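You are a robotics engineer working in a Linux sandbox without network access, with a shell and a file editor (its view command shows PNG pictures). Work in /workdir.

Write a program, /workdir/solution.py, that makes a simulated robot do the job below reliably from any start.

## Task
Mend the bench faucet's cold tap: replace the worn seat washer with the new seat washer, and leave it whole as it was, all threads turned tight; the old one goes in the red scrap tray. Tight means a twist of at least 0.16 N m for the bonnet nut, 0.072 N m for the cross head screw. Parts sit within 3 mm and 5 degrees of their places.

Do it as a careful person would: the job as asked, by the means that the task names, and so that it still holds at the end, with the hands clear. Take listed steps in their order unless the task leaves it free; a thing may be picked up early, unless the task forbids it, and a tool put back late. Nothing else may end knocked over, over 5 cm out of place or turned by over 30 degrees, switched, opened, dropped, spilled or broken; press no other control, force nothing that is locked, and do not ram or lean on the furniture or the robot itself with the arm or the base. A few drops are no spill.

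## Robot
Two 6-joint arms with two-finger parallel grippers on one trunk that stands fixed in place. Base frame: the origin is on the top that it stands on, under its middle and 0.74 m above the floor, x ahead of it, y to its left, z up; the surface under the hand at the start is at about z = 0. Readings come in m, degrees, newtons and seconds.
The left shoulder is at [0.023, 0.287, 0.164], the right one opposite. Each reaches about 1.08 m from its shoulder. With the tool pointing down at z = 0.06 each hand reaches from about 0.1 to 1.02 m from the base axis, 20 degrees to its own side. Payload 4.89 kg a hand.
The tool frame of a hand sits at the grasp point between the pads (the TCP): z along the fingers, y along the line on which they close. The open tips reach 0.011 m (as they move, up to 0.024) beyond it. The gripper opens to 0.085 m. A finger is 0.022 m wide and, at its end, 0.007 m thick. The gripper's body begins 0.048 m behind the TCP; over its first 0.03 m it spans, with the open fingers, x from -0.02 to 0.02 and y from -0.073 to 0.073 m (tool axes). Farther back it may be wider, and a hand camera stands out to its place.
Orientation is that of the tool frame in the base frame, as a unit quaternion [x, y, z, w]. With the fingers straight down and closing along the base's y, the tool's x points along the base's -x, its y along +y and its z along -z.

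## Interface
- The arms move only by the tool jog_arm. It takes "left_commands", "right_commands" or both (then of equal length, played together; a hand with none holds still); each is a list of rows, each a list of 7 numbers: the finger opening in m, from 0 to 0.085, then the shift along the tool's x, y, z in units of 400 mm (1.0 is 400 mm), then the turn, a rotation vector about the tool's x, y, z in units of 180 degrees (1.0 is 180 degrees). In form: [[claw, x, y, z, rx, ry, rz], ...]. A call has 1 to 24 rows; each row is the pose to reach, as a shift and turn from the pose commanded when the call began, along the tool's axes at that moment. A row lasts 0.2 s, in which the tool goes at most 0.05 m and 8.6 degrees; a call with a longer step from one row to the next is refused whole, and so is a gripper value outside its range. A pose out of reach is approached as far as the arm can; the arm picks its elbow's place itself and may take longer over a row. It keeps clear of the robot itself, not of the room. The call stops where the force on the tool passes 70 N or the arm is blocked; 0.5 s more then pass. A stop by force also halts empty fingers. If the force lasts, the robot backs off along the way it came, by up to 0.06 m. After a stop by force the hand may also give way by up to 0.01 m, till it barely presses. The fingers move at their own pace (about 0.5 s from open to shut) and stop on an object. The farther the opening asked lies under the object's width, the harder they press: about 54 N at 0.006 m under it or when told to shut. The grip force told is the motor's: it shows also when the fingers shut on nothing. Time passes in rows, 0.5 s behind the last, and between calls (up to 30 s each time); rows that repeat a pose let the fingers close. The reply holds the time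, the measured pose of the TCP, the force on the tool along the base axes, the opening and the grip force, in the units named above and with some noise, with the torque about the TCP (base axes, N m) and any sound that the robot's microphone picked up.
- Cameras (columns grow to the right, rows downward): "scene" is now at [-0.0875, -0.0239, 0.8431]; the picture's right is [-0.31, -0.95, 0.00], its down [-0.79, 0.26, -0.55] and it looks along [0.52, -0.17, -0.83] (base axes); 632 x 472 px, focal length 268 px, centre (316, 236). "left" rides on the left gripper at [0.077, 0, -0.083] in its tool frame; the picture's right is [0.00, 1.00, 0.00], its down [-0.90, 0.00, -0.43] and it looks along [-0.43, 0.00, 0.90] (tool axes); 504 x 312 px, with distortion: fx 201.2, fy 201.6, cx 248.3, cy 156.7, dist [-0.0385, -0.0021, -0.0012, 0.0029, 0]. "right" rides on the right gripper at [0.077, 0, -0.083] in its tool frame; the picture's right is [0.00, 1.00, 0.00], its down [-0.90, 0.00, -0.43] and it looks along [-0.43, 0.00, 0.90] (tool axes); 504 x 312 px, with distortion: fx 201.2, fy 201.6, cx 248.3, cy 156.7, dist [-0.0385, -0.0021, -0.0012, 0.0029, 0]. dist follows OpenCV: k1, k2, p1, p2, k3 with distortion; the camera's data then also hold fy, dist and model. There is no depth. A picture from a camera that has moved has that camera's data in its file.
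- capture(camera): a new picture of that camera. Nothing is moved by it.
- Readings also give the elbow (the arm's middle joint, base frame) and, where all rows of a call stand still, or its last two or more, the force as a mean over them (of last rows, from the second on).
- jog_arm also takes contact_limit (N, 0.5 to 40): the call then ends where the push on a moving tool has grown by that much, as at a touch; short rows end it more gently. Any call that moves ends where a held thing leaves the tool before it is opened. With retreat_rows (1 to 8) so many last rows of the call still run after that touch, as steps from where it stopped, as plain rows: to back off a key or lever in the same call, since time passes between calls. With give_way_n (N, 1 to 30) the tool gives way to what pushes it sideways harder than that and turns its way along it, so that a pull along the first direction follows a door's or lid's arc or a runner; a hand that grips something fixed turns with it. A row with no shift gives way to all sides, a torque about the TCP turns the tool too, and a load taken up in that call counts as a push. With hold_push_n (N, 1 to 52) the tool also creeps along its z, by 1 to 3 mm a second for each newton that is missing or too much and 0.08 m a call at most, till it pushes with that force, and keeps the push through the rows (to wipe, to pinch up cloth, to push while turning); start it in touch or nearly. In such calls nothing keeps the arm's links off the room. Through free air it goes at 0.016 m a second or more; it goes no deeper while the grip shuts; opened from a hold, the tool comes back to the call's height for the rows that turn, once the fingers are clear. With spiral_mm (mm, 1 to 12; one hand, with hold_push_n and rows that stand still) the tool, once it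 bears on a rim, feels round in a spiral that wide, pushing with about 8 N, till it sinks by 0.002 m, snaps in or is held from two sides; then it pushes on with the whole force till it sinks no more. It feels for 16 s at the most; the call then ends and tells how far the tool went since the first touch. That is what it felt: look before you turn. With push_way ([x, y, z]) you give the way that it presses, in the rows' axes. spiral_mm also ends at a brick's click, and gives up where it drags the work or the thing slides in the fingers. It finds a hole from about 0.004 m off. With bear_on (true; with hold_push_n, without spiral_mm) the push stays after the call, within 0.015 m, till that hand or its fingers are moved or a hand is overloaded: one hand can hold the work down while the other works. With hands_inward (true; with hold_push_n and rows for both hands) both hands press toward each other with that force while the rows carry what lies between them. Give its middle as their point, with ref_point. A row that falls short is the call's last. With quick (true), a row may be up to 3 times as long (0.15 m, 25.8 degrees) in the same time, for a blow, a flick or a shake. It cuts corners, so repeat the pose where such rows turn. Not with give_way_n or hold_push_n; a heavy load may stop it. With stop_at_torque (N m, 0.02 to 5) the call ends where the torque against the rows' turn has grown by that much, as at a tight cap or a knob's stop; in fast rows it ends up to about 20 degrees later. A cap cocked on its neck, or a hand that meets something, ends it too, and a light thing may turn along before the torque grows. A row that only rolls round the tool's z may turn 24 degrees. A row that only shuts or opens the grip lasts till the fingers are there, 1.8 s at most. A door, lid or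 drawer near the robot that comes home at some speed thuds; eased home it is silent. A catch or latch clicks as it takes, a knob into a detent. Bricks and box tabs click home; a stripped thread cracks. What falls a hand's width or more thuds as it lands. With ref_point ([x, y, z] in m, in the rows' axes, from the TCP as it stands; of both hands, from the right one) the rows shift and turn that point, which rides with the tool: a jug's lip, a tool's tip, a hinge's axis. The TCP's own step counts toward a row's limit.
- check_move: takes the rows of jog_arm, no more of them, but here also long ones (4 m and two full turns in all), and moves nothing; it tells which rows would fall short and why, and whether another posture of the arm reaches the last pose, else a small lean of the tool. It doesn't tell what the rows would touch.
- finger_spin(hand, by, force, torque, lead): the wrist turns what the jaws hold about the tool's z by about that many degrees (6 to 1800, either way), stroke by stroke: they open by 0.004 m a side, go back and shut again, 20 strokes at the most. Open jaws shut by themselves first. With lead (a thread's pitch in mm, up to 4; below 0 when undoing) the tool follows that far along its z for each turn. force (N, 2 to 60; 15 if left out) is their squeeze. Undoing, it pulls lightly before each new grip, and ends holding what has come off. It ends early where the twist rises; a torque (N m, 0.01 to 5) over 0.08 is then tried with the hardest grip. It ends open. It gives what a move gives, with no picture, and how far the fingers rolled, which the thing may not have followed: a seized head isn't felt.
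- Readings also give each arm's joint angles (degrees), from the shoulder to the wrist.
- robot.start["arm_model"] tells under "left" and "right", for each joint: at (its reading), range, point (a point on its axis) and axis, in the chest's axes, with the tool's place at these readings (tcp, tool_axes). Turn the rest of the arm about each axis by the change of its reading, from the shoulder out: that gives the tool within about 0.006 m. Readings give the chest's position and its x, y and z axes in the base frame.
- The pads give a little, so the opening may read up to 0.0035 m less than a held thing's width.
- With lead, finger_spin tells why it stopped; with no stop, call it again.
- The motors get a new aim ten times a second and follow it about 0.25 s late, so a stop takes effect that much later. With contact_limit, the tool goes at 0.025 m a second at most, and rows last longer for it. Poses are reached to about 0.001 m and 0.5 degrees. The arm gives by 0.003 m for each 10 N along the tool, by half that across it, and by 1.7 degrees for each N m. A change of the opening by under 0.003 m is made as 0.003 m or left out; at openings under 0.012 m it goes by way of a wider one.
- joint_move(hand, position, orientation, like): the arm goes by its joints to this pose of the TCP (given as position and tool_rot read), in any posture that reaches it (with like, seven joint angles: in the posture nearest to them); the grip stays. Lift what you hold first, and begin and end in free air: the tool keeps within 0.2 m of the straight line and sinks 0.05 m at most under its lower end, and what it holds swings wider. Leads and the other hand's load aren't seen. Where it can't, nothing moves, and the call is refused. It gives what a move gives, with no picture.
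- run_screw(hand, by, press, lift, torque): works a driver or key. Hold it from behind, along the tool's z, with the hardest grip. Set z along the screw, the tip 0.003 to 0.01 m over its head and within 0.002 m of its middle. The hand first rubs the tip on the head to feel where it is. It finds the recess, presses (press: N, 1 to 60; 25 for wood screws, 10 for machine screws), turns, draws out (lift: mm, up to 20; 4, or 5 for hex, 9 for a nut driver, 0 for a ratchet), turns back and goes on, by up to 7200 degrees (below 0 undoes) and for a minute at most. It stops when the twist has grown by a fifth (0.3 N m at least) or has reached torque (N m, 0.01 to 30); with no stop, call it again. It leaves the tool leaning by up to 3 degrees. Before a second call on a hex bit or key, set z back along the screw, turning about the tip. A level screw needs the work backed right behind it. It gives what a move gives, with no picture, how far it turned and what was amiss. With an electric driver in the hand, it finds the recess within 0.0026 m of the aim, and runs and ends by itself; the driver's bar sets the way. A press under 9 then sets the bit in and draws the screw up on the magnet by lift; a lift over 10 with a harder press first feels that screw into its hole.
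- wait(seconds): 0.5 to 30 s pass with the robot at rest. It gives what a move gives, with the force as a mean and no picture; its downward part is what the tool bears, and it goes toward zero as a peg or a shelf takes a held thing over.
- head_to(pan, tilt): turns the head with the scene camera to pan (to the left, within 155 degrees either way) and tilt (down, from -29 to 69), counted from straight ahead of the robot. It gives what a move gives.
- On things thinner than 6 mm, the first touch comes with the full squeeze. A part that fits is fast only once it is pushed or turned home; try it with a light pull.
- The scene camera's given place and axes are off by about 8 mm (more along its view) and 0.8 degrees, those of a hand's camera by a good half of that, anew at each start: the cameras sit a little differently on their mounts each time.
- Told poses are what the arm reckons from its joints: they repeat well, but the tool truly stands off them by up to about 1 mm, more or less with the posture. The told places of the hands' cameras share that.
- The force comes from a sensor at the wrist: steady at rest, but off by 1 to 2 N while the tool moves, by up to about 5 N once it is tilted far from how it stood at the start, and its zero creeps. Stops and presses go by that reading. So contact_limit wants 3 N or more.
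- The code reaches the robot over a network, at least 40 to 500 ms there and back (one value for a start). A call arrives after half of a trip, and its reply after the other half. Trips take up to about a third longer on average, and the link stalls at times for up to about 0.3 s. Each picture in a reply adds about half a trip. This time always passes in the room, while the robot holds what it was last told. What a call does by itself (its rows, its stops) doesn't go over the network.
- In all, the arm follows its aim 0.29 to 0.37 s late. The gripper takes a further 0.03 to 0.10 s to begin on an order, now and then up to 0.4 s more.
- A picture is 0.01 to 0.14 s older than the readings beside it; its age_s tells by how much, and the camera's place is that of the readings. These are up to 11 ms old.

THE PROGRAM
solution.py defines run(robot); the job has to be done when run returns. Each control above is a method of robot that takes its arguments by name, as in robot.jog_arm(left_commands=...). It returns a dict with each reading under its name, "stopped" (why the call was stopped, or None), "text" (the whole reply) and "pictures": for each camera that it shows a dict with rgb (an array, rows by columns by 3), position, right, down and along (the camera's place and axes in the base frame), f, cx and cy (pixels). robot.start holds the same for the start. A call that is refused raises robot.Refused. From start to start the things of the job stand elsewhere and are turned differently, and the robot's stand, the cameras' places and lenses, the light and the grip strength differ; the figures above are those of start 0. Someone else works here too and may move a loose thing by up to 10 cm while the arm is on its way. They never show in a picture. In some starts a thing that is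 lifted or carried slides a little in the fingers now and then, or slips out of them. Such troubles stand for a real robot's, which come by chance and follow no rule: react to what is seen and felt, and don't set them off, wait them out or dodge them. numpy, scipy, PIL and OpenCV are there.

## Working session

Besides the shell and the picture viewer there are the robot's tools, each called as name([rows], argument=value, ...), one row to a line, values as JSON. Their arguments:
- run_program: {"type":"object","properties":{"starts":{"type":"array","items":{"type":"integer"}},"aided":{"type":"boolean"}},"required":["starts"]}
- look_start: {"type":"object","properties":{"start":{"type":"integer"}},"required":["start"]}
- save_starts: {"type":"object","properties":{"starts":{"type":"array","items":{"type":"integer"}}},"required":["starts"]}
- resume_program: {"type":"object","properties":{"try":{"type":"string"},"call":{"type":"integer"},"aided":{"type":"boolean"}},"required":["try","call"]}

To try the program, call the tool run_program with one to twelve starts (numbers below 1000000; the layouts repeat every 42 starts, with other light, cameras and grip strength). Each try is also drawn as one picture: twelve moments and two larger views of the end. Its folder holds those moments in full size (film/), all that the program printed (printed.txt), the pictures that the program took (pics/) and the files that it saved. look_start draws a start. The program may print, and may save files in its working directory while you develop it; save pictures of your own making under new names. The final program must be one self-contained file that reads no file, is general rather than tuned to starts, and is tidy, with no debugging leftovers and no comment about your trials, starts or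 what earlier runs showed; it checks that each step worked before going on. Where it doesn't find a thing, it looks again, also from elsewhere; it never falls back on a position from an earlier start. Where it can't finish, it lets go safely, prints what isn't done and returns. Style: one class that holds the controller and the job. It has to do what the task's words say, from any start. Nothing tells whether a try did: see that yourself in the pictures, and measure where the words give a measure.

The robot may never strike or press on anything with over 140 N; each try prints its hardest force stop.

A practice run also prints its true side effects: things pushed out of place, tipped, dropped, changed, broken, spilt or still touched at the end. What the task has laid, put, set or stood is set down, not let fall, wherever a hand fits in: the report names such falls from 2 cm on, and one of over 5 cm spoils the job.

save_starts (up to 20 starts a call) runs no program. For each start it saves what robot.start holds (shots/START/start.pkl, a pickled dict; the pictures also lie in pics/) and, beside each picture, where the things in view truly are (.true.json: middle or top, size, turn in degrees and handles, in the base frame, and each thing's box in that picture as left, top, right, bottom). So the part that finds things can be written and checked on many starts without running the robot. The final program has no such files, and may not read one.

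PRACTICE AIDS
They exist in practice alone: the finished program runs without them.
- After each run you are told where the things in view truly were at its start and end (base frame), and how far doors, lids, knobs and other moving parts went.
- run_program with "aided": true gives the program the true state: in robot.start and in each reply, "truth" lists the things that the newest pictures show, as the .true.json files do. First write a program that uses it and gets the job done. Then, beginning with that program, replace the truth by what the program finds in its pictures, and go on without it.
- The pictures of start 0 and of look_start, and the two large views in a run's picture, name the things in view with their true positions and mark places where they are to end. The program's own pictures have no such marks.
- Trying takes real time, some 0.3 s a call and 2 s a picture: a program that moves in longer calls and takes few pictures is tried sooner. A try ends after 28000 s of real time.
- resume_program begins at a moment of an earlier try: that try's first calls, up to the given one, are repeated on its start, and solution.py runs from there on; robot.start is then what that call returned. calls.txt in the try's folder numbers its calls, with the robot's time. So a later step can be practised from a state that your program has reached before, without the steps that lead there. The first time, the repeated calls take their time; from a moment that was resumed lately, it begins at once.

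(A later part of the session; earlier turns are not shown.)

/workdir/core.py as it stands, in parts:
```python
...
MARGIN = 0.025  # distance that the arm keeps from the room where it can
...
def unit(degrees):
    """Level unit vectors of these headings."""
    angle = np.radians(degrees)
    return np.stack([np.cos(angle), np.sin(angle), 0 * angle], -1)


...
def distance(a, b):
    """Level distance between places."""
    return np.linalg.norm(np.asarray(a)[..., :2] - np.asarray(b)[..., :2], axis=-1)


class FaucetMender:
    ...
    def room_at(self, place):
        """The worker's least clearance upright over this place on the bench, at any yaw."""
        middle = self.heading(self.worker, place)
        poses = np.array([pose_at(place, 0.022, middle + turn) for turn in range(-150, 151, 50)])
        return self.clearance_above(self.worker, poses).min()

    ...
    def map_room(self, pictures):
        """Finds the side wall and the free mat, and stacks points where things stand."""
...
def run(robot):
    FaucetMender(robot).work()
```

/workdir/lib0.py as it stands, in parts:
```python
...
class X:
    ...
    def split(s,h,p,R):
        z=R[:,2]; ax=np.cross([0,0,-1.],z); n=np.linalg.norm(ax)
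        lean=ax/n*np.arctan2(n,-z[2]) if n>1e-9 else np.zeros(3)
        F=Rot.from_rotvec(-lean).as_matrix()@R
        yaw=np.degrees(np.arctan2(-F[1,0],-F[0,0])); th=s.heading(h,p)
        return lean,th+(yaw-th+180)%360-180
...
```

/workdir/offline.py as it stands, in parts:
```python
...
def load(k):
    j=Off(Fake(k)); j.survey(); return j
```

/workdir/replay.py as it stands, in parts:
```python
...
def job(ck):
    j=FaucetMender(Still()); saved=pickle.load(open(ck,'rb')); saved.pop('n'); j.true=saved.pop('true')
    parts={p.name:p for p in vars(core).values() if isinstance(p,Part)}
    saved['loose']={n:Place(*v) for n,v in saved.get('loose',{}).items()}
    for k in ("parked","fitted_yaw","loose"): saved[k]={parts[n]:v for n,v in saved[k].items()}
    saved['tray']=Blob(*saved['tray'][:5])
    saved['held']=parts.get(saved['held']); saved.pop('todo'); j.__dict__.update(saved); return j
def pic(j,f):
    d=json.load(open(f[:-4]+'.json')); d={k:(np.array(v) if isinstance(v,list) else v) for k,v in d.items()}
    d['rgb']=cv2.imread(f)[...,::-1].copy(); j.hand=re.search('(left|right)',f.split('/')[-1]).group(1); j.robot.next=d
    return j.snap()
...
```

```bash
cd /workdir && sed -n 830,1300p core.py
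```

```text
        part, held = self.held, self.measured_pose()
        middle = min(part.width, part.length) / 2 * UP
        offset = (self.loose[part].foot + middle - held[:3]) @ frame(held)
        self.move(shifted(held, up=0.012, back=0.006), step=0.005)
        for spot in self.free_spots():
            for yaw in self.yaws_at(spot, held[3], 30, near=held[3]):
                pose = np.r_[spot + middle + 0.001 * UP - frame((0, 0, 0, yaw, lean)) @ offset, yaw, lean]
                if self.route(pose):
                    self.set_down(pose)
                    self.loose[part] = Place(spot)
                    return
        raise RuntimeError(f"there is no room for the {part.name}")

    def take_loose(self, part):
        """Ends with the worker holding the part upright and centred between its fingers."""
        for _ in range(6):
            self.grip_loose(part)
            pose, (foot, around) = self.measured_pose(), self.loose[part]
            if self.hand != self.worker or abs(pose[4]) > 2 or len(around) or self.room_at(foot) < 0.018:
                self.shift_loose(pose[4])
                continue
            aside = self.yaws_at(pose, pose[3] + (60 if part is NUT else 90), 180, near=pose[3])[0]
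            yaws, gaps = [aside, pose[3]] * (2 if part is NUT else 1), []
            for yaw in yaws:
                self.open_for(part, spare=0.025)
                self.turn_to(yaw)
                self.settle(pose_at(pose, foot[2] + part.hang, yaw))
                self.close_on(part)
                gaps.append(self.reading("finger_gap"))
            self.loose[part] = Place(np.r_[pose[:2], foot[2]])
            if self.held and abs(gaps[-1] - gaps[-2]) < 0.001:
                return
            if self.held:
                self.upend(part, pose_at(pose, pose[2], yaws[int(np.argmax(gaps))]))
        raise RuntimeError(f"the {part.name} can't be stood upright")

    def upend(self, part, pose):
        """Takes the lying part by its round sides and tips it onto its end."""
        self.open_for(part)
        self.turn_to(pose[3])
        self.settle(pose + [*(0.006 * frame(pose)[:, 0]), 0, 0])
        if self.close_on(part):
            self.shift_loose(62)

    # -------------------------------------------------------------- the driver

    def locate_driver(self, yaw):
        """Two sightings a quarter turn apart: the driver stands where their upright planes cross."""
        self.open_wide()
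        for _ in range(4):
            yaws = self.yaws_at(self.driver, yaw + 90, 180, near=yaw)[:1] + [yaw]
            planes = []
            for look in yaws:
                self.travel(pose_at(self.driver, 0.22, look))
                picture = self.snap()
                middle = self.find_driver(picture, self.driver, 0.15, 0.0005)
                if middle is not None:
                    normal = np.cross(middle - self.camera(picture)[0], UP)[:2]
                    planes.append((normal, normal @ middle[:2], middle))
            if len(planes) < 2:
                self.driver = self.search(self.find_driver, "screwdriver")
            elif max(distance(plane[2], self.driver) for plane in planes) > 0.025:
                self.driver = planes[1][2]
            else:
                self.driver = np.r_[np.linalg.solve([p[0] for p in planes], [p[1] for p in planes]), 0]
                return
        raise RuntimeError("the screwdriver can't be located")

    def take_driver(self):
        """Draws the driver from its stand by two flats of its handle, and notes where its tip is."""
        for _ in range(4):
            yaw = self.yaws_at(self.driver, self.driver_yaw, 60)[0]
            self.locate_driver(yaw)
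            self.open_for(DRIVER)
            self.settle(pose_at(self.driver, 0.19, yaw))
            if self.feel(pose_at(self.driver, DRIVER.foot + DRIVER.hang, yaw), force=5):
                for turn in (0, 20, -20):
                    self.turn_to(yaw + turn)
                    if not self.close_on(DRIVER) or self.reading("finger_gap") < DRIVER.width - 0.0003:
                        break
                    self.open_for(DRIVER)
            if self.held:
                break
            self.open_for(DRIVER)
            self.rise(0.08)
        else:
            raise RuntimeError("the screwdriver can't be gripped")
        gripped = self.measured_pose()
        self.driver_yaw = gripped[3]
        self.feel(shifted(gripped, up=0.05), force=10)
        self.move(shifted(gripped, up=0.11))
        hole = self.find_stand_hole(gripped)
        if hole is not None:
            self.driver = hole
        self.tip = np.array([(self.driver - gripped[:3]) @ frame(gripped)[:, 0], 0, DRIVER.hang])

    def tip_over(self, place, height, yaw):
        """The upright pose that has the driver's tip at this place and height."""
        return np.r_[np.r_[place[:2], height] - frame((0, 0, 0, yaw, 0)) @ self.tip, yaw, 0]

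    def return_driver(self):
        """Slides the driver back into its stand, turned as it was."""
        for radius in (0.0025, 0.005):
            self.travel(self.tip_over(self.driver, STAND_TOP + 0.07, self.driver_yaw))
            hole = self.find_stand_hole(self.driver)
            if hole is not None:
                self.driver = hole
            for shift in [np.zeros(3), *(radius * unit(self.driver_yaw + np.array([0, 180, 60, 240, 120, 300])))]:
                pose = self.tip_over(self.driver + shift, DRIVER.foot, self.driver_yaw)
                if self.touch_down(pose, STAND_TOP + 0.014 - DRIVER.foot) < 0.02:
                    self.open_for(DRIVER)
                    self.rise(0.07)
                    return
                self.rise(0.008)
        raise RuntimeError("the screwdriver doesn't go into its stand")

    def gauge_tip(self, yaw):
        """Touches the handle's top with the tip, which tells how far the driver has slid in the fingers."""
        slid = self.touch_down(self.tip_over(self.tap + 0.0135 * unit(yaw + 90), HANDLE_TOP, yaw), 0.02, 0.008)
        if slid < -0.007:
            raise RuntimeError("the driver's tip doesn't meet the handle")
        self.tip[2] += slid
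        self.rise(0.018)
        return slid

    def screw_stroke(self, start, turn, level, **options):
        """Sets the tip on the screw at a yaw and turns it. True if the tip has ended in the recess."""
        self.settle(self.tip_over(self.tap, level + 0.012, start))
        self.follow(shifted(self.pose, up=-0.0145), step=0.004)
        if self.height() - self.tip[2] > level + 0.004:
            return False
        rise = SCREW_PITCH * turn / 360
        self.roll(turn, up=rise, pivot=self.tip, **options)
        tip = self.reading("position") + self.measured_axes() @ self.tip
        engaged = tip[2] < level + rise + 0.0015
        if engaged:
            self.tip[:2] += 0.7 * ((self.tap - tip) * [1, 1, 0] @ self.measured_axes())[:2]
        return engaged

    def lift_tip(self):
        self.follow(shifted(self.pose, up=self.height() + 0.012 - self.pose[2]), step=0.005)

    def screw_strokes(self, sense, level, **options):
        """Turns the screw stroke after stroke, feeling for the recess; gives its height after each."""
        start = self.heading(self.hand, self.tap) - sense * (WRIST_RANGE - 10)
        self.travel(self.tip_over(self.tap, FAUCET_TOP + 0.03, start))
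        self.gauge_tip(start)
        trials = [(0, 0), (1, 0), (-1, 0), (0, 1), (0, -1), (2, 0), (-2, 0), (1, 1), (-1, -1), (1, -1), (-1, 1),
                  (3, 0), (-3, 0), (2, 1), (-2, -1), (2, -1), (-2, 1)]
        misses, guess = 0, self.tip[:2].copy()
        for _ in range(45):
            engaged = self.screw_stroke(start, 270 * sense, level, **options)
            if engaged:
                level = self.height() - self.tip[2]
                misses, guess = 0, self.tip[:2].copy()
                yield level
            self.lift_tip()
            self.roll(start - self.pose[3], pivot=self.tip)
            if not engaged and self.gauge_tip(start) < 0.001:
                misses += 1
                self.tip[:2] = guess + 0.0015 * np.array(trials[misses % len(trials)])
                if misses == len(trials):
                    break
        raise RuntimeError("the driver doesn't get hold of the screw")

    def twist(self):
        """Torque about the vertical; positive where the hand turns clockwise against something."""
        return self.reading("torque")[2]

    def wring(self, target, zero, step, pivot=(0, 0, 0)):
        """Turns on clockwise in small steps. True once the twist is reached, False at the wrist's end."""
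        while self.twist() - zero < target:
            if self.pose[3] - step < self.heading(self.hand, self.tap) - WRIST_RANGE:
                return False
            self.roll(-step, pivot=pivot)
        return True

    # ----------------------------------------------------------------- the job

    def survey(self):
        """Looks the bench over with both hands and chooses the arm that has most room for the work."""
        pictures = []
        for hand in sorted(SIDE, key=lambda hand: SIDE[hand] * self.reading("position", hand)[1]):
            self.control(hand)
            self.move(np.array(LOOKOUT[hand], float))
        for hand in ("right", "left"):
            self.control(hand)
            pictures.append(self.snap())

        def locate(find, what, hand):
            self.control(hand)
            sightings = map(find, pictures if hand == "right" else pictures[::-1])
            found = next((seen for seen in sightings if seen is not None), None)
            return self.search(find, what) if found is None else found

        self.note_taps(*locate(self.find_caps, "faucet", "right"))
        self.tray = locate(self.find_tray, "scrap tray", "right")
        self.driver = locate(self.find_driver, "screwdriver", "left")
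        self.map_room(pictures)
        self.loose[NEW_WASHER] = locate(lambda picture: self.find_part(NEW_WASHER, picture, *BENCH), "new washer", "left")
        view = self.plan_view(pictures[1], self.driver, BOARD_TOP, 0.3, 0.003)
        boards = [blob for blob in self.blobs(view, view["wood"], 0.15) if distance(blob.centre, self.driver) < 0.12]
        self.driver_yaw = boards[0].angle + 90 if boards else 0.0

        def merit(hand):
            places = np.linspace(self.tap[:2], self.driver[:2], 6)
            poses = [pose_at(place, z, self.heading(hand, place)) for place in places for z in (0.2, 0.29)]
            at_tray = self.tray_pose(hand)
            return min(0.07, self.clearance(hand, poses).min()) - (0.035 if at_tray is None else at_tray[4] / 1500)

        self.worker = max(SIDE, key=merit)
        self.free = [spot for spot in self.free if distance(spot, self.tap) < 0.55 and self.room_at(spot) > MARGIN]
        self.control(self.worker)
        first = next((hand for hand, _ in self.grip_choices(NEW_WASHER)), self.worker)
        self.control(OTHER[first])
        self.use(first)

    def lay_washer_ready(self):
        self.take_loose(NEW_WASHER)
        self.note_parked(NEW_WASHER, self.measured_pose(), self.loose[NEW_WASHER].foot[2])
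        self.open_for(NEW_WASHER)
        self.rise(0.05)

    def find_axis(self):
        """Grips the handle from two sides, which centres the hand on it."""
        self.use(self.worker)
        square = self.yaws_at(self.tap, self.tap_yaw, 180)[0]
        for turn in (30, -30):
            self.grip_at_tap(HANDLE, square + turn)
            self.note_axis()
            self.open_for(HANDLE)
            self.rise(0.06)

    def take_off(self, part):
        self.grip_at_tap(part, self.yaws_at(self.tap, self.tap_yaw, 180)[0])
        if not self.pull_free(55):
            raise RuntimeError(f"the {part.name} doesn't come off")
        self.park()

    def take_off_handle(self):
        """Undoes the screw, which stays in the handle, and lifts both off."""
        level = SCREW_TIGHT
        for _ in range(3):
            self.take_driver()
            levels = []
            for level in self.screw_strokes(1, level):
                levels.append(level)
                if level > SCREW_TIGHT + SCREW_TRAVEL - 0.0012 and len(levels) > 2 and level < levels[-3] + 0.0006:
                    break
            self.lift_tip()
            self.return_driver()
            self.grip_at_tap(HANDLE, self.yaws_at(self.tap, self.tap_yaw, 180)[0])
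            if self.pull_free(22):
                return self.park()
            self.open_for(HANDLE)
        raise RuntimeError("the handle doesn't come off")

    def regrip_nut(self, yaw):
        height = self.height()
        self.open_for(NUT)
        self.turn_to(yaw)
        self.settle(pose_at(self.tap, height, yaw))
        if not self.close_on(NUT):
            raise RuntimeError("the bonnet nut is not on the tap")
        self.note_axis()

    def take_off_nut(self):
        start = min(self.yaws_at(self.tap, self.tap_yaw + 90, 60))
        self.grip_at_tap(NUT, start)
        for _ in range(10):
            self.roll(240, up=NUT_PITCH * 240 / 360 + 0.0005)
            self.note_axis()
            if self.height() > NUT.foot + NUT.hang + 0.003 and self.pull_free(10):
                return self.park()
            self.regrip_nut(start)
        raise RuntimeError("the bonnet nut doesn't come off")

    def scrap_worn_washer(self):
        if self.tray_pose(self.worker) is None:
            self.use(OTHER[self.worker])
        self.grip_at_tap(WORN_WASHER, self.yaws_at(self.tap, self.tap_yaw, 180)[0])
        if not self.pull_free(28):
            raise RuntimeError("the worn washer doesn't come out")
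        steady = False
        for _ in range(5):
            pose = self.tray_pose(self.hand)
            if pose is None:
                break
            if steady:
                self.set_down(pose)
                return
            self.travel(shifted(pose, up=0.18))
            before = self.tray.centre
            self.tray = self.find_tray(self.snap()) or self.search(self.find_tray, "scrap tray")
            steady = distance(before, self.tray.centre) < 0.02
        raise RuntimeError("the scrap tray is out of reach")

    def tray_pose(self, hand):
        """The most upright pose that has a held washer on the tray's floor, well inside its rim."""
        inside = [self.tray.centre + along * unit(self.tray.angle) + across * unit(self.tray.angle + 90)
                  for along in (0, 0.02, -0.02, 0.035, -0.035) for across in (0, 0.018, -0.018)]
        for lean in (0, 12, 24):
            for place in inside:
                height = 0.008 + FINGER_HALF_WIDTH * np.sin(np.radians(lean))
                poses = np.array([shifted(pose_at(place, height, yaw, lean), back=FINGER_REACH)
                                  for yaw in self.heading(hand, place) + np.arange(-140, 141, 20)])
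                clearance = self.clearance_above(hand, poses)
                if clearance.max() > MARGIN:
                    return poses[np.argmax(np.minimum(clearance, 0.05) - abs(np.arange(15) - 7) * 1e-4)]
        return None

    def refit(self, part):
        self.use(self.worker)
        self.pick_up(part)
        yaw = self.fitted_yaw.get(part, self.yaws_at(self.tap, self.tap_yaw, 180)[0])
        for _ in range(3):
            self.lower_onto_tap(part, yaw)
            if self.press_home(part):
                return
            self.grip_at_tap(part, yaw)
            self.pull_free(55)
        raise RuntimeError(f"the {part.name} doesn't go home")

    def refit_nut(self):
        self.pick_up(NUT)
        start = self.heading(self.hand, self.tap) + WRIST_RANGE - 10
        self.lower_onto_tap(NUT, start)
        for _ in range(12):
            zero = self.twist()
            self.follow(shifted(self.pose, up=-0.0012), step=0.002)
            if not self.roll(-240, up=-NUT_PITCH * 240 / 360, stop_at_torque=0.2) or self.twist() - zero > 0.12:
                if self.wring(NUT_TWIST, zero, 2):
                    break
            self.note_axis()
            self.relax()
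            self.regrip_nut(self.yaws_at(self.tap, self.pose[3], 60, near=start)[0])
        else:
            raise RuntimeError("the bonnet nut doesn't get tight")
        self.relax()
        if not self.press_home(NUT):
            raise RuntimeError("the bonnet nut has jammed before it was down")

    def tighten_screw(self):
        self.take_driver()
        zero = self.twist()
        for level in self.screw_strokes(-1, SCREW_TIGHT + SCREW_TRAVEL + 0.0005, stop_at_torque=0.1):
            if level < SCREW_TIGHT + 0.0015 and (self.readings["stopped"] or self.twist() - zero > 0.06):
                self.bear(9)
                if self.wring(SCREW_TWIST, zero, 12, pivot=self.tip):
                    break
        self.relax()
        self.lift_tip()
        self.return_driver()

    def clear_hand(self):
        self.open_wide()
        self.travel(np.array(LOOKOUT[self.hand], float))

    def let_go_safely(self):
        """Puts down whatever is still held and lifts the hand clear."""
        try:
            if self.held is DRIVER:
                self.return_driver()
            elif self.held and self.pull_free(8):
                self.park()
            self.held = None
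            self.set_fingers(min(OPEN, self.reading("finger_gap") + 0.012))
            self.feel(shifted(self.pose, up=max(0.0, 0.21 - self.pose[2])), force=10)
        except (RuntimeError, self.robot.Refused) as trouble:
            print("Could not clear the hand:", trouble)

    def work(self):
        try:
            while self.todo:
                _, step, arguments = self.todo[0]
                getattr(self, step)(*arguments)
                self.todo.pop(0)
            print("The cold tap has its new washer and is whole again.")
        except (RuntimeError, self.robot.Refused) as trouble:
            print(f"Stopped: {trouble}. Not done: {'; '.join(step[0] for step in self.todo)}.")
            self.let_go_safely()


def run(robot):
    FaucetMender(robot).work()
```

```bash
cd /workdir && cat dev.py build.py edit.py replay.py hook_drop.py offline.py && ls runs | tail -30
```

```text
# ======================================================================= dev harness
import pickle, os, traceback, time as _time
RESUME = @RESUME@


class Spy:
    """Logs every call and what the truth shows."""
    def __init__(s, robot):
        s.robot, s.start, s.Refused = robot, robot.start, robot.Refused
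        s.n, s.job, s.true, s.inhand = 0, None, {}, None
        s.log = open("x_log.txt", "w")
        s.watch(robot.start)
    def say(s, *a):
        print(*a); print(*a, file=s.log, flush=True)
    def watch(s, reply):
        j = s.job
        for o in reply.get("truth") or []:
            if "centre" not in o: continue
            c = np.array(o["centre"]); old = s.true.get(o["name"]); s.true[o["name"]] = o
            if j is None or f"{j.hand}_position" not in reply and old is None: continue
            r = reply if f"{j.hand}_position" in reply else j.readings
            R = Rotation.from_quat(r[f"{j.hand}_tool_rot"]).as_matrix()
            rel = R.T @ (c - r[f"{j.hand}_position"])
            near = np.hypot(*rel[:2]) < 0.016 and 0 < rel[2] < 0.115
            if old is not None and not near and (np.linalg.norm(c - old["centre"]) > (0.0015 if o["name"] == "bench faucet" else 0.0035) or abs(o.get("tilt", 0) - old.get("tilt", 0)) > 10):
                if o["name"] in ("bench faucet", "faucet parts board", "red scrap tray", "red shop towel", "faucet leaflet") or np.linalg.norm(c - old["centre"]) > 0.008:
                    print("   ~moved", s.n, o["name"], old["centre"], "->", o["centre"], "yaw", old.get("yaw"), o.get("yaw"), "tilt", o.get("tilt"), file=s.log, flush=True)
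            if near and j.held and j.held.name.split()[-1] in o["name"] and (j.held.name[:3] in o["name"] or "washer" not in o["name"]):
                now = (o["name"], rel, o.get("tilt"))
                if s.inhand is None or s.inhand[0] != now[0] or np.linalg.norm(s.inhand[1] - rel) > 0.0019 or abs(s.inhand[2] - now[2]) > 2:
                    print("   ~held", s.n, o["name"], (rel * 1000).round(1), "tilt", o.get("tilt"), "(SLID)" if s.inhand and s.inhand[0] == now[0] else "", file=s.log, flush=True)
                    s.inhand = now
        if j is not None and not j.held: s.inhand = None
    def __getattr__(s, name):
        f = getattr(s.robot, name)
        def call(**k):
            reply = f(**k); s.n += 1
            j = s.job; h = j.hand
            who = "<".join(x.name for x in traceback.extract_stack()[:-1][::-1] if x.name not in ("jog", "follow", "work", "run", "<module>") and not x.name.startswith(("_run", "run_", "<")))
            if name == "check_move":
                if "short" in reply["text"]: print("%3d check: short %s" % (s.n, who[:60]), file=s.log, flush=True)
                return reply
            if f"{h}_position" in reply:
                old = j.readings; j.readings = reply; p = j.measured_pose(); j.readings = old
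                print("%3d %6.1f %s %7.1f %7.1f %6.1f %6.1f %5.1f F %5.1f %5.1f %5.1f Tz %5.2f g %4.1f %2.0fN %s %s %s" % (s.n, reply["time_s"], h[0], *(p[:3] * 1000), *p[3:], *reply[h + "_force"], reply[h + "_torque"][2], reply[h + "_finger_gap"] * 1000, reply[h + "_gripper_force"], who[:60], reply.get("heard") or "", "STOP" if reply["stopped"] else ""), file=s.log, flush=True)
                st = reply["stopped"] or ""
                if st and "changed by as much" not in st and "torque" not in st: s.say("   !!", s.n, st[:200])
                if "out of reach" in reply["text"]: s.say("   !!", s.n, [l for l in reply["text"].split("\n") if "out of reach" in l][0][:200])
            else:
                print("%3d %s %s" % (s.n, name, who[:60]), file=s.log, flush=True)
            s.watch(reply)
            return reply
        return call


def run(robot):
    np.set_printoptions(suppress=True, precision=4, linewidth=150)
    spy = Spy(robot)
    job = FaucetMender(spy)
    if RESUME:
        saved = pickle.load(open(RESUME, "rb")); spy.n = saved.pop("n"); spy.true = saved.pop("true")
        parts = {p.name: p for p in globals().values() if isinstance(p, Part)}
        saved["loose"] = {n: Place(*v) for n, v in saved["loose"].items()}
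        for k in ("parked", "fitted_yaw", "loose"): saved[k] = {parts[n]: v for n, v in saved[k].items()}
        for k in ("tray",): saved[k] = saved[k] and Blob(*saved[k])
        saved["held"] = parts.get(saved["held"]); saved["todo"] = job.todo[-saved["todo"]:]
        job.__dict__.update(saved); job.resync()
    spy.job = job

    class Todo(list):
        def pop(t, i):
            done = list.pop(t, i)
            T = lambda n: np.array(spy.true[n]["centre"]) if n in spy.true else np.full(3, np.nan)
            note = ""
            if done[1] in ("survey", "find_axis", "take_off_nut", "refit_nut"):
                note = "worker %s tap-true %s" % (job.worker, ((job.tap - T("fluted cold handle" if done[1] in ("survey", "find_axis") else "cold stem cartridge"))[:2] * 1000).round(1))
            if done[1] in ("take_off_handle", "tighten_screw"): note = "tip %s" % (job.tip * 1000).round(1)
            print("== call %d t %.0f done: %s %s" % (spy.n, job.readings["time_s"], done[0], note), file=spy.log, flush=True)
            d = {k: v for k, v in job.__dict__.items() if k not in ("robot", "readings") and not callable(v)}
            for k in ("parked", "fitted_yaw"): d[k] = {p.name: v for p, v in d[k].items()}
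            d["tray"] = tuple(d["tray"]); d["loose"] = {p.name: tuple(v) for p, v in d["loose"].items()}
            d.update(held=job.held and job.held.name, todo=len(t), n=spy.n, true=spy.true)
            pickle.dump(d, open("x_ck%d.pkl" % spy.n, "wb"))
    job.todo = Todo(job.todo)
    def note(name, show):
        f = getattr(job, name)
        def g(*a, **k):
            r = f(*a, **k); print("   ~" + name, show(r, *a), file=spy.log, flush=True); return r
        setattr(job, name, g)
    def seen(r, part, *a):
        t = [o for n, o in spy.true.items() if part.name.split()[-1] in n and (part.name[:3] in n or "washer" not in n)]
        return "%s %s true %s tilt %s" % (part.name, r and "%s n=%d err %.1f" % (r.foot, len(r.around), 1000 * distance(r.foot, t[0]["centre"]) if t else -1), t and t[0]["centre"], t and t[0].get("tilt"))
    note("find_part", seen)
    note("press_home", lambda r, part: "%s %s %.1f" % (part.name, r, 1000 * (job.height() - 0.012 - FITS[part].top - FINGER_REACH)))
    plain_pull = job.pull_free
    def pull(force):
        if job.held in (CAP, CARTRIDGE, WORN_WASHER) and force > 20:
            z0, pose, last = job.height(), job.pose.copy(), 0
            for f in range(6, 28, 3):
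                job.follow(np.r_[pose[:2], z0 + f * GIVE, pose[3:]], step=0.001)
                now = -job.reading("force")[2]
                if now < 0.4 * f: break
                last = now
            print("   ~pull", job.held.name, "held at %.0f" % last, file=spy.log, flush=True)
        return plain_pull(force)
    job.pull_free = pull
    @HOOK@
    job.work()
import sys
core=open('core.py').read()
if len(sys.argv)>1 and sys.argv[1]=='final': open('solution.py','w').write(core)
else:
    res=repr('/workdir/'+sys.argv[1]) if len(sys.argv)>1 and sys.argv[1]!='-' else 'None'
    hook=open(sys.argv[2]).read().strip().replace('\n','\n    ') if len(sys.argv)>2 else 'pass'
    open('solution.py','w').write(core+open('dev.py').read().replace('@RESUME@',res).replace('@HOOK@',hook))
import re
def swap(name,new,path='core.py'):
    "replace a method (with its decorator) by new text"
    s=open(path).read()
    m=re.search(r'^(    @staticmethod\n)?    def %s\(.*?(?=^    (?:def |@|# ---)|^def |\Z)'%name,s,re.S|re.M)
    assert m,name
    tail='\n\n' if s[m.end():].startswith('def ') else '\n'
    open(path,'w').write(s[:m.start()]+(new.strip('\n')+'\n'+tail if new.strip() else '')+s[m.end():])
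def rep(a,b,path='core.py',n=1):
    s=open(path).read(); assert s.count(a)>=1 and (n==0 or s.count(a)==n),(s.count(a),a)
    open(path,'w').write(s.replace(a,b))
import pickle,json,glob,re,numpy as np,cv2
import core
from core import *
np.set_printoptions(suppress=True,precision=4,linewidth=160)
class Still:
    Refused=ValueError
    def __init__(s): s.start=pickle.load(open('shots/0/start.pkl','rb'))
    def capture(s,camera): return {'pictures':{camera:s.next}}
def job(ck):
    j=FaucetMender(Still()); saved=pickle.load(open(ck,'rb')); saved.pop('n'); j.true=saved.pop('true')
    parts={p.name:p for p in vars(core).values() if isinstance(p,Part)}
    saved['loose']={n:Place(*v) for n,v in saved.get('loose',{}).items()}
    for k in ("parked","fitted_yaw","loose"): saved[k]={parts[n]:v for n,v in saved[k].items()}
    saved['tray']=Blob(*saved['tray'][:5])
    saved['held']=parts.get(saved['held']); saved.pop('todo'); j.__dict__.update(saved); return j
def pic(j,f):
    d=json.load(open(f[:-4]+'.json')); d={k:(np.array(v) if isinstance(v,list) else v) for k,v in d.items()}
    d['rgb']=cv2.imread(f)[...,::-1].copy(); j.hand=re.search('(left|right)',f.split('/')[-1]).group(1); j.robot.next=d
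    return j.snap()
def show(view,keys=('wood','mat')):
    l=np.clip(np.exp(view['light'])*110,0,255).astype(np.uint8); im=np.dstack([l,l,l])
    for k,c in zip(keys,(2,1,0)): im[view[k],c]=255
    return im
rng = np.random.default_rng(int(1e4 * abs(robot.start["left_position"][0] + robot.start["right_position"][1])))
shots = []
def shoot(label):
    p = job.snap(); spy.capture(camera="scene")
    shots.append((label, job.pose.copy(), {k: v for k, v in p.items() if k != "layers"}, {n: dict(o) for n, o in spy.true.items()}))
def lookouts(label):
    for shift in ((0, 0), (-0.04, -0.2), (0.02, -0.4)):
        lookout = np.array(LOOKOUT[job.hand], float) + [shift[0], shift[1] * SIDE[job.hand], 0, 0, 0]
        job.open_wide()
        if job.route(lookout): job.travel(lookout); shoot(label)
def drops():
    job.use(job.worker)
    lookouts("before")
    for part in (HANDLE, NUT, CARTRIDGE, CAP):
        pose = job.parked[part]
        job.open_wide(); job.travel(shifted(pose, up=0.06)); shoot("parked " + part.name)
        job.open_for(part); job.settle(shifted(pose, up=0.05)); job.feel(pose, 5)
        if not job.close_on(part): job.open_for(part); job.rise(0.05); continue
        job.rise(0.03); job.hover_over_tap(pose[3])
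        target = np.r_[pose[:2], job.pose[2:]]
        path = np.linspace(job.pose, target, 7)[1:]
        rows = job.rows_to(path); rows[int(rng.integers(0, 4)):, 0] = OPEN
        job.held = None; job.open_wide()
        job.readings = spy.jog_arm(**{job.hand + "_commands": rows.tolist()}); job.resync()
        job.readings = spy.wait(seconds=5)
    lookouts("after")
    for name in ("fluted cold handle", "bonnet nut", "cold stem cartridge", "blue button cap", "cross head screw"):
        o = spy.true.get(name)
        print(name, o and (o["centre"], o.get("tilt"), o.get("yaw")))
        if not o or o["centre"][2] < -0.01: continue
        c = np.array(o["centre"])
        for turn in (0, 90):
            pose = pose_at(c, max(0.09, c[2] + 0.09), job.heading(job.hand, c) + turn)
            if job.route(pose): job.travel(pose); shoot("fallen " + name)
    pickle.dump(shots, open("x_shots.pkl", "wb"))
job.drops = drops
job.todo[8:] = [("drops", "drops", ())]
import pickle,numpy as np,importlib,time
import core
from core import *
L=pickle.load(open('layouts.pkl','rb'))
class Fake:
    Refused=ValueError
    def __init__(s,k):
        s.start=pickle.load(open('shots/%d/start.pkl'%k,'rb')); s.k=k
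        s.p={h:pickle.load(open(L[k]['dir']+'/x_over%s.pkl'%h[0].upper(),'rb')) for h in SIDE}
    def capture(s,camera): return s.p[camera]
class Off(FaucetMender):
    def move(s,t,*a,**k): s.pose=t
    def resync(s,*a): s.pose=s.measured_pose()
    def search(s,find,what): raise RuntimeError('search '+what)
    def use(s,h): s.hand=h
    def measured_pose(s,hand=None): return np.array(LOOKOUT[hand or s.hand],float)
def load(k):
    j=Off(Fake(k)); j.survey(); return j
038_start47
038_start7
039_start15
039_start32
040_start15
041_start0
041_start11
041_start15
041_start21
041_start27
041_start29
041_start30
041_start32
041_start35
041_start43
041_start47
041_start7
042_start29
043_start15
043_start35
043_start44
043_start45
043_start48
043_start50
043_start51
043_start52
043_start54
043_start55
043_start56
043_start58
```

```bash
cd /workdir && ls runs/043_start51 runs/043_start51/pics | head -60; tail -12 runs/043_start51/x_log.txt; python -c "
import pickle
L=pickle.load(open('layouts.pkl','rb'))
print(type(L), L[9].keys() if isinstance(L[9],dict) else L[9])
for k,v in L[9].items(): print(k, v)
"
```

```text
runs/043_start51:
calls.txt
film
film.png
pics
printed.txt
solution.py
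x_ck177.pkl
x_ck220.pkl
x_ck24.pkl
x_ck244.pkl
x_ck272.pkl
x_ck45.pkl
x_ck64.pkl
x_ck82.pkl
x_log.txt

runs/043_start51/pics:
000_left.json
000_left.png
000_right.json
000_right.png
000_scene.json
000_scene.png
004_right.json
004_right.png
005_left.json
005_left.png
013_right.json
013_right.png
016_right.json
016_right.png
019_right.json
019_right.png
022_right.json
022_right.png
026_right.json
026_right.png
029_right.json
029_right.png
035_right.json
035_right.png
107_right.json
107_right.png
110_right.json
110_right.png
118_right.json
118_right.png
185_right.json
185_right.png
305_right.json
305_right.png
309_right.json
309_right.png
321_right.json
321_right.png
322_scene.json
322_scene.png
326_right.json
326_right.png
384 capture snap<shoot<drops
385 capture shoot<drops
388  628.7 r   389.8  -137.3  209.8  112.7   0.1 F   1.3  -0.3   0.3 Tz -0.01 g 85.3  0N move<travel<drops  
389  632.5 r   590.9  -242.5  209.3    5.0  -0.0 F   0.0  -0.7   1.2 Tz  0.02 g 85.3  0N move<travel<drops  
   ~moved 389 faucet leaflet [0.548, 0.014, 0.133] -> [0.566, 0.005, 0.133] yaw -90.0 -85.0 tilt 0
390  634.5 r   583.2  -239.8  140.2    6.6  -0.6 F  -3.3  -0.9   4.5 Tz  0.12 g 80.8  0N move<travel<drops  STOP
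   !! 390 stopped in row 4 (right hand): the force on the tool passed its limit at 144 N (the readings are from after the stop); the commanded pose is now the measured one
   ~moved 390 faucet leaflet [0.566, 0.005, 0.133] -> [0.547, -0.017, 0.133] yaw -85.0 -73.0 tilt 0
391  636.2 r   580.9  -240.7  143.5    6.7  -0.7 F  -4.8  -3.6   8.3 Tz  0.18 g 84.0  0N set_fingers<let_go_safely  
   ~moved 391 faucet leaflet [0.547, -0.017, 0.133] -> [0.549, -0.01, 0.133] yaw -73.0 -74.0 tilt 0
392  640.8 r   581.9  -239.7  211.0    6.7  -0.6 F   0.9  -0.5   0.1 Tz  0.00 g 84.8  0N feel<let_go_safely  
   ~moved 392 faucet leaflet [0.549, -0.01, 0.133] -> [0.551, -0.003, 0.133] yaw -74.0 -75.0 tilt 0
<class 'dict'> dict_keys(['bench faucet', 'new seat washer', 'fluted cold handle', 'blue button cap', 'scrap', 'faucet leaflet', 'short cross screwdriver', 'faucet parts board', 'red scrap tray', 'dir'])
bench faucet {'name': 'bench faucet', 'centre': [0.189, -0.094, 0.077], 'size': [0.25, 0.188, 0.155], 'yaw': -103.0, 'tilt': 0, 'foot_top_z': [0.0, 0.155]}
new seat washer {'name': 'new seat washer', 'centre': [0.171, 0.141, 0.015], 'size': [0.014, 0.014, 0.011], 'yaw': 90.0, 'tilt': 0, 'foot_top_z': [0.009, 0.02]}
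fluted cold handle {'name': 'fluted cold handle', 'centre': [0.206, -0.15, 0.116], 'size': [0.04, 0.04, 0.048], 'yaw': -103.0, 'tilt': 0, 'foot_top_z': [0.092, 0.14]}
blue button cap {'name': 'blue button cap', 'centre': [0.206, -0.15, 0.144], 'size': [0.022, 0.022, 0.014], 'yaw': -103.0, 'tilt': 0, 'foot_top_z': [0.137, 0.15]}
scrap {'name': 'scrap', 'top': [0.259, -0.427, 0.004], 'size': [0.134, 0.094], 'yaw': -53.0}
faucet leaflet {'name': 'faucet leaflet', 'centre': [0.548, 0.014, 0.133], 'size': [0.42, 0.193, 0.265], 'yaw': -90.0, 'tilt': 0, 'foot_top_z': [0.0, 0.265]}
short cross screwdriver {'name': 'short cross screwdriver', 'centre': [0.315, 0.206, 0.086], 'size': [0.03, 0.027, 0.137], 'yaw': -97.0, 'tilt': 1, 'foot_top_z': [0.017, 0.154]}
faucet parts board {'name': 'faucet parts board', 'centre': [0.257, 0.233, 0.03], 'size': [0.24, 0.3, 0.059], 'yaw': -97.0, 'tilt': 0, 'foot_top_z': [0.0, 0.059]}
red scrap tray {'name': 'red scrap tray', 'centre': [0.259, -0.427, 0.011], 'size': [0.14, 0.1, 0.022], 'yaw': -53.0, 'tilt': 0, 'foot_top_z': [0.0, 0.022]}
dir runs/024_start9
```

```bash
cd /workdir && python -c "
import pickle,numpy as np
L=pickle.load(open('layouts.pkl','rb'))
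for k in sorted(L):
    l=L[k].get('faucet leaflet'); t=L[k].get('red shop towel')
    print(k, l and (l['centre'],l['size'],l['yaw']), t and (t['centre'],t['size']), [n for n in L[k] if n not in ('bench faucet', 'new seat washer', 'fluted cold handle', 'blue button cap', 'scrap', 'faucet leaflet', 'short cross screwdriver', 'faucet parts board', 'red scrap tray', 'dir','red shop towel')])
"
cat > v/room.py <<'E'
import sys; sys.path.insert(0,'.')
from offline import *
import cv2
def draw(k):
    j=load(k); P=j.room.data
    im=np.full((330,720,3),255,np.uint8)
    px=lambda p:(int((0.9-p[1])*400),int((0.8-p[0])*400))
    for p in P[np.argsort(P[:,2])]:
        c=int(255-p[2]/0.27*255); u,v=px(p); im[max(v-2,0):v+2,max(u-2,0):u+2]=(255,c,c)
    for s in j.free: cv2.circle(im,px(s),1,(0,160,0),-1)
    for n,o in L[k].items():
        if n!='dir' and 'centre' in o and o['size'][0]>0.1:
            a=unit(o['yaw'])*o['size'][0]/2;b=unit(o['yaw']+90)*o['size'][1]/2;c=np.array(o['centre'])
            cv2.polylines(im,[np.array([px(c+s*a+t*b) for s,t in((1,1),(1,-1),(-1,-1),(-1,1))])],True,(0,0,255))
    cv2.putText(im,str(k),(5,20),0,0.7,(0,0,0),2)
    return im
ims=[draw(int(k)) for k in sys.argv[1:]]
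cv2.imwrite('v/room.png',np.vstack([np.hstack(ims[i:i+2]) for i in range(0,len(ims),2)]))
E
python v/room.py 9 0 1 2 3 4
```

```text
0 ([0.616, -0.011, 0.133], [0.42, 0.193, 0.265], -86.0) None []Traceback (most recent call last):
  File "<string>", line 6, in <module>
    print(k, l and (l['centre'],l['size'],l['yaw']), t and (t['centre'],t['size']), [n for n in L[k] if n not in ('bench faucet', 'new seat washer', 'fluted cold handle', 'blue button cap', 'scrap', 'faucet leaflet', 'short cross screwdriver', 'faucet parts board', 'red scrap tray', 'dir','red shop towel')])
                                                                        ~^^^^^^^^
KeyError: 'size'
Traceback (most recent call last):
  File "/workdir/v/room.py", line 17, in <module>
    ims=[draw(int(k)) for k in sys.argv[1:]]
         ~~~~^^^^^^^^
  File "/workdir/v/room.py", line 12, in draw
    if n!='dir' and 'centre' in o and o['size'][0]>0.1:
                                      ~^^^^^^^^
KeyError: 'size'
```

View /workdir/v/room.png

```text
The path /workdir/v/room.png does not exist. Please provide a valid path.
```

```bash
cd /workdir && python -c "
import pickle,numpy as np
L=pickle.load(open('layouts.pkl','rb'))
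for k in sorted(L):
    l=L[k].get('faucet leaflet'); t=L[k].get('red shop towel')
    print(k, l and (l['centre'],l['yaw']), t and (t['centre'],), [n for n in L[k] if n not in ('bench faucet', 'new seat washer', 'fluted cold handle', 'blue button cap', 'scrap', 'faucet leaflet', 'short cross screwdriver', 'faucet parts board', 'red scrap tray', 'dir','red shop towel')])
"
sed -i "s/if n!='dir' and 'centre' in o and o/if n!='dir' and 'centre' in o and 'size' in o and o/" v/room.py; python v/room.py 9 0 1 2 3 4
```

```text
0 ([0.616, -0.011, 0.133], -86.0) None []
1 ([0.617, -0.075, 0.133], -90.0) ([0.323, -0.624, 0.018],) []
2 ([0.621, -0.181, 0.133], -88.0) ([0.323, -0.674, 0.018],) []
3 ([0.525, -0.143, 0.133], -90.0) None []
4 ([0.616, 0.075, 0.133], -90.0) None []
5 ([0.614, -0.009, 0.133], -92.0) None []
6 ([0.624, 0.096, 0.133], -90.0) ([0.323, -0.424, 0.018],) []
7 ([0.61, -0.012, 0.133], -85.0) ([0.323, -0.674, 0.018],) []
8 ([0.625, -0.075, 0.133], -90.0) ([0.323, -0.624, 0.018],) []
9 ([0.548, 0.014, 0.133], -90.0) None []
10 ([0.623, 0.133, 0.133], -88.0) ([0.323, -0.424, 0.018],) []
11 ([0.515, -0.215, 0.133], -90.0) ([0.223, -0.724, 0.018],) []
12 ([0.623, 0.051, 0.133], -91.0) None []
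13 ([0.629, -0.217, 0.133], -89.0) ([0.323, -0.724, 0.018],) []
14 ([0.621, -0.025, 0.133], -90.0) None []
15 ([0.581, -0.002, 0.133], -90.0) ([0.273, -0.574, 0.018],) []
16 ([0.571, -0.166, 0.133], -90.0) None []
17 ([0.625, 0.04, 0.133], -90.0) None []
18 ([0.625, -0.16, 0.133], -90.0) ([0.323, -0.724, 0.018],) []
19 ([0.567, 0.08, 0.133], -90.0) ([0.273, -0.474, 0.018],) []
20 ([0.632, -0.15, 0.133], -90.0) ([0.323, -0.724, 0.018],) []
21 ([0.576, 0.221, 0.133], -91.0) ([0.273, -0.374, 0.018],) []
22 ([0.616, -0.133, 0.133], -92.0) ([0.323, -0.674, 0.018],) []
23 ([0.618, 0.029, 0.133], -87.0) None []
24 ([0.625, -0.16, 0.133], -90.0) ([0.323, -0.724, 0.018],) []
25 ([0.624, 0.019, 0.133], -91.0) None []
26 ([0.565, -0.171, 0.133], -92.0) ([0.273, -0.674, 0.018],) []
27 ([0.578, -0.2, 0.133], -89.0) ([0.273, -0.674, 0.018],) []
28 ([0.62, -0.185, 0.133], -88.0) None []
29 ([0.614, -0.058, 0.133], -94.0) ([0.323, -0.624, 0.018],) []
30 ([0.573, -0.146, 0.133], -87.0) None []
31 ([0.566, 0.067, 0.133], -86.0) ([0.273, -0.474, 0.018],) []
32 ([0.625, 0.14, 0.133], -90.0) ([0.323, -0.424, 0.018],) []
33 ([0.626, 0.116, 0.133], -89.0) ([0.323, -0.424, 0.018],) []
34 ([0.625, -0.06, 0.133], -90.0) None []
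35 ([0.625, 0.14, 0.133], -90.0) ([0.323, -0.424, 0.018],) []
36 ([0.623, 0.128, 0.133], -90.0) ([0.323, -0.424, 0.018],) []
37 ([0.622, -0.044, 0.133], -91.0) ([0.323, -0.624, 0.018],) []
38 ([0.575, -0.01, 0.133], -90.0) None []
39 ([0.623, 0.097, 0.133], -91.0) ([0.323, -0.424, 0.018],) []
40 ([0.623, 0.012, 0.133], -88.0) ([0.323, -0.524, 0.018],) []
41 ([0.617, -0.17, 0.133], -94.0) ([0.323, -0.724, 0.018],) []Traceback (most recent call last):
  File "/workdir/v/room.py", line 17, in <module>
    ims=[draw(int(k)) for k in sys.argv[1:]]
         ~~~~^^^^^^^^
  File "/workdir/v/room.py", line 5, in draw
    j=load(k); P=j.room.data
  File "/workdir/offline.py", line 18, in load
    j=Off(Fake(k)); j.survey(); return j
                    ~~~~~~~~^^
  File "/workdir/core.py", line 1025, in survey
    self.note_taps(*locate(self.find_caps, "faucet", "right"))
                    ~~~~~~^^^^^^^^^^^^^^^^^^^^^^^^^^^^^^^^^^^
  File "/workdir/core.py", line 1023, in locate
    return self.search(find, what) if found is None else found
           ~~~~~~~~~~~^^^^^^^^^^^^
  File "/workdir/offline.py", line 14, in search
    def search(s,find,what): raise RuntimeError('search '+what)
                             ^^^^^^^^^^^^^^^^^^^^^^^^^^^^^^^^^^
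RuntimeError: search faucet
```

View /workdir/v/room.png

```text
The path /workdir/v/room.png does not exist. Please provide a valid path.
```

```bash
cd /workdir && cat > v/room.py <<'E'
import sys; sys.path.insert(0,'.')
from offline import *
import cv2
def draw(k):
    im=np.full((330,720,3),255,np.uint8)
    try: j=load(k)
    except RuntimeError as e: print(k,e); return im
    P=j.room.data
    px=lambda p:(int((0.9-p[1])*400),int((0.8-p[0])*400))
    for p in P[np.argsort(P[:,2])]:
        c=int(255-p[2]/0.27*255); u,v=px(p); im[max(v-2,0):v+2,max(u-2,0):u+2]=(255,c,c)
    for s in j.free: cv2.circle(im,px(s),1,(0,160,0),-1)
    for n,o in L[k].items():
        if n!='dir' and 'centre' in o and 'size' in o and o['size'][0]>0.1:
            a=unit(o['yaw'])*o['size'][0]/2;b=unit(o['yaw']+90)*o['size'][1]/2;c=np.array(o['centre'])
            cv2.polylines(im,[np.array([px(c+s*a+t*b) for s,t in((1,1),(1,-1),(-1,-1),(-1,1))])],True,(0,0,255))
    cv2.putText(im,str(k),(5,20),0,0.7,(0,0,0),2)
    return im
ims=[draw(int(k)) for k in sys.argv[1:]]
cv2.imwrite('v/room.png',np.vstack([np.hstack(ims[i:i+2]) for i in range(0,len(ims),2)]))
E
python v/room.py 9 0 1 11 3 21
```

```text
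11 search faucet
3 search faucet
21 search faucet
```

View /workdir/v/room.png

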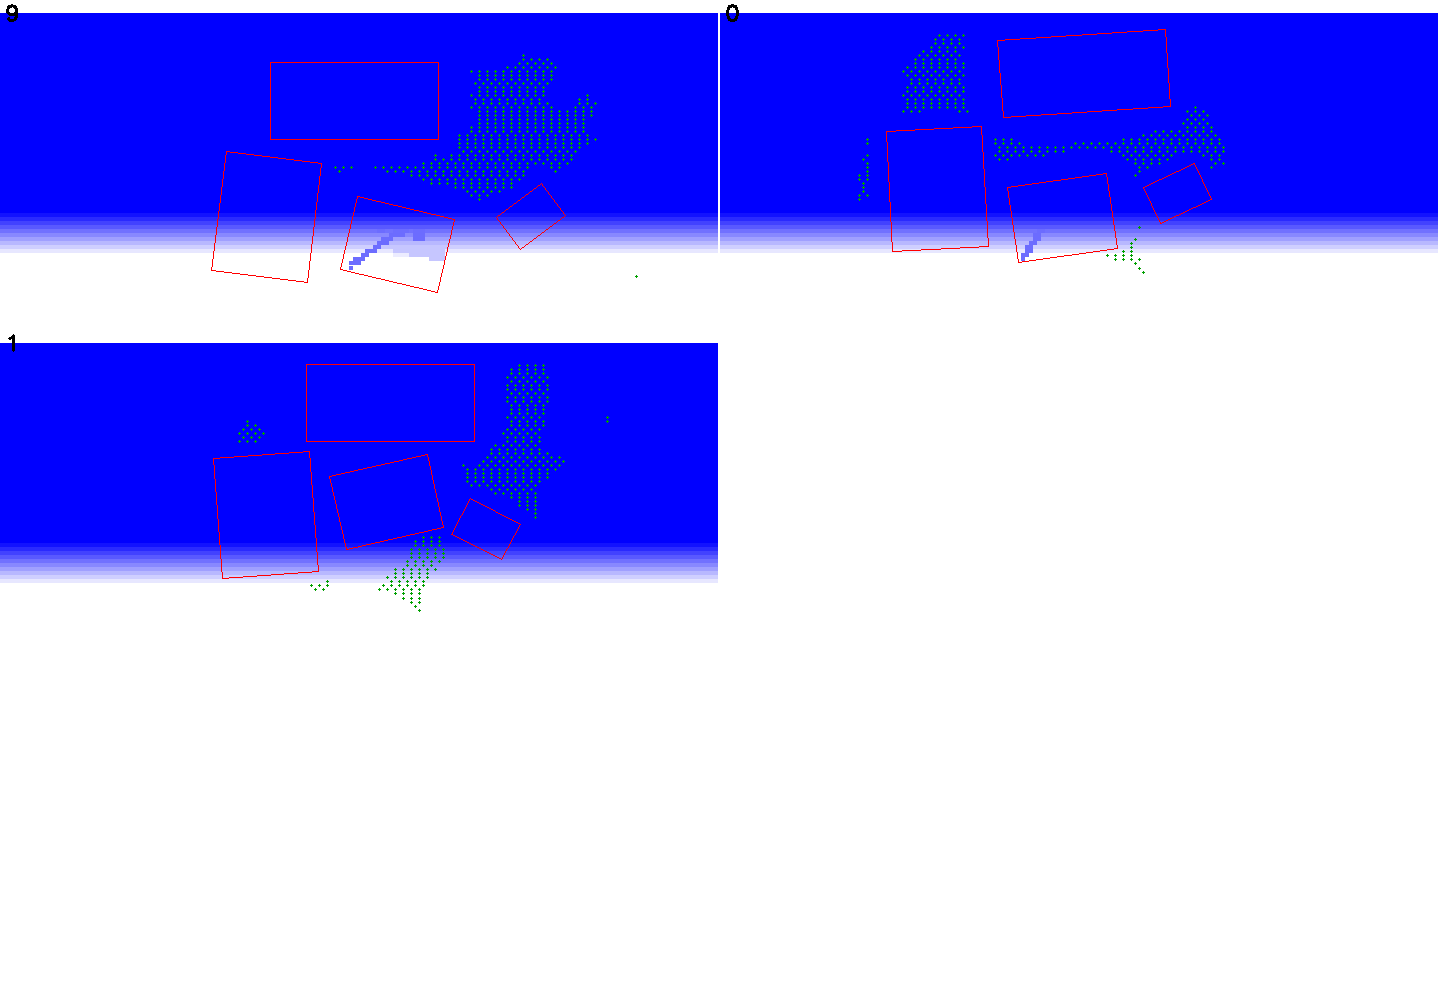

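```bash
cd /workdir && python -c "
import cv2,numpy as np
a=[cv2.imread('runs/043_start51/pics/'+f) for f in ('004_right.png','005_left.png')]
s=cv2.imread('runs/043_start51/pics/000_scene.png')
top=np.hstack(a); s=np.pad(s,((0,0),(0,top.shape[1]-s.shape[1]),(0,0)))
cv2.imwrite('v/a.png',np.vstack([top,s]))"
```

```text
(no output)
```

View /workdir/v/a.png

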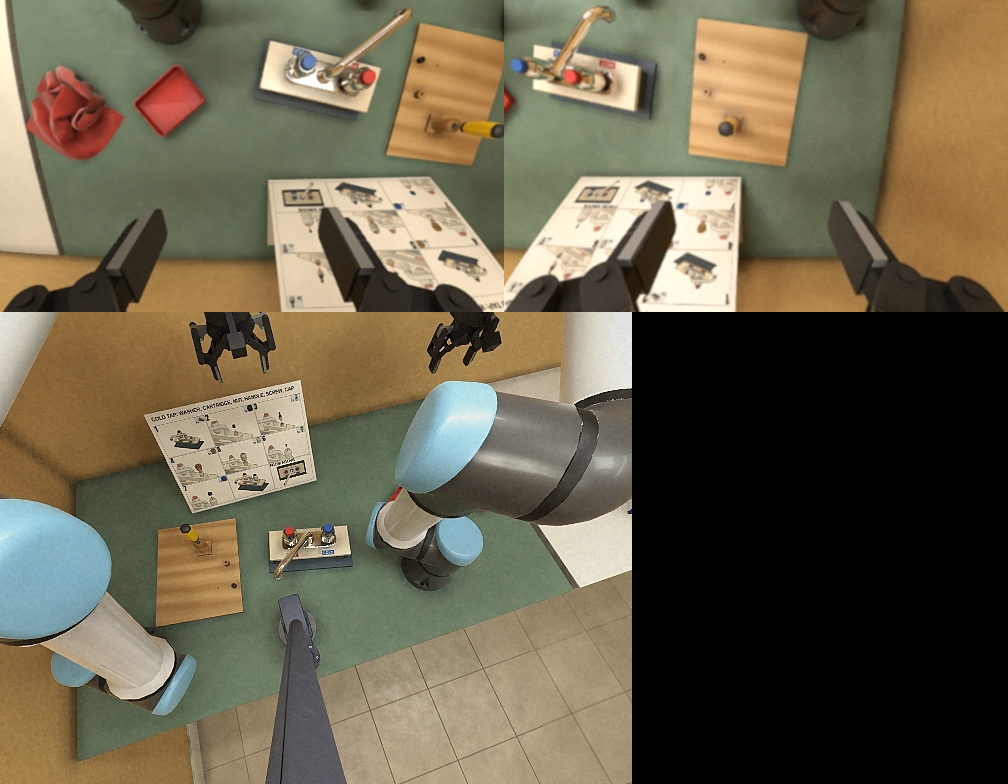

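```bash
cd /workdir && cat > v/room.py <<'E'
import sys; sys.path.insert(0,'.')
from replay import *
import cv2
L=pickle.load(open('layouts.pkl','rb'))
def draw(run):
    k=int(run.split('start')[1])%42
    im=np.full((330,720,3),255,np.uint8)
    cks=sorted(glob.glob('runs/%s/x_ck*.pkl'%run),key=lambda f:int(re.findall(r'ck(\d+)',f)[0]))
    j=job(cks[0]); fs=sorted(glob.glob('runs/%s/pics/*.png'%run))
    fs=[f for f in fs if '000_' not in f][:2]
    err=j.camera_error; j.camera_error={}
    j.map_room([pic(j,f) for f in fs])
    P=j.room.data; P=P[abs(P[:,1])<0.89]
    px=lambda p:(int((0.9-p[1])*400),int((0.8-p[0])*400))
    for p in P[np.argsort(P[:,2])]:
        c=int(255-p[2]/0.27*255); u,v=px(p); im[max(v-2,0):v+2,max(u-2,0):u+2]=(255,c,c)
    for s in j.free:
        if distance(s,j.tap)<0.55 and j.room_at(s)>MARGIN: cv2.circle(im,px(s),1,(0,160,0),-1)
    for n,o in j.true.items():
        if n!='dir' and 'centre' in o and 'size' in o and o['size'][0]>0.1:
            a=unit(o['yaw'])*o['size'][0]/2;b=unit(o['yaw']+90)*o['size'][1]/2;c=np.array(o['centre'])
            cv2.polylines(im,[np.array([px(c+s*a+t*b) for s,t in((1,1),(1,-1),(-1,-1),(-1,1))])],True,(0,0,255))
    cv2.putText(im,run,(5,320),0,0.7,(0,0,0),2)
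    return im
ims=[draw(k) for k in sys.argv[1:]]
cv2.imwrite('v/room.png',np.vstack([np.hstack(ims[i:i+2]) for i in range(0,len(ims),2)]))
E
python v/room.py 043_start51 041_start0 041_start11 041_start21 043_start45 043_start58
```

```text
(no output)
```

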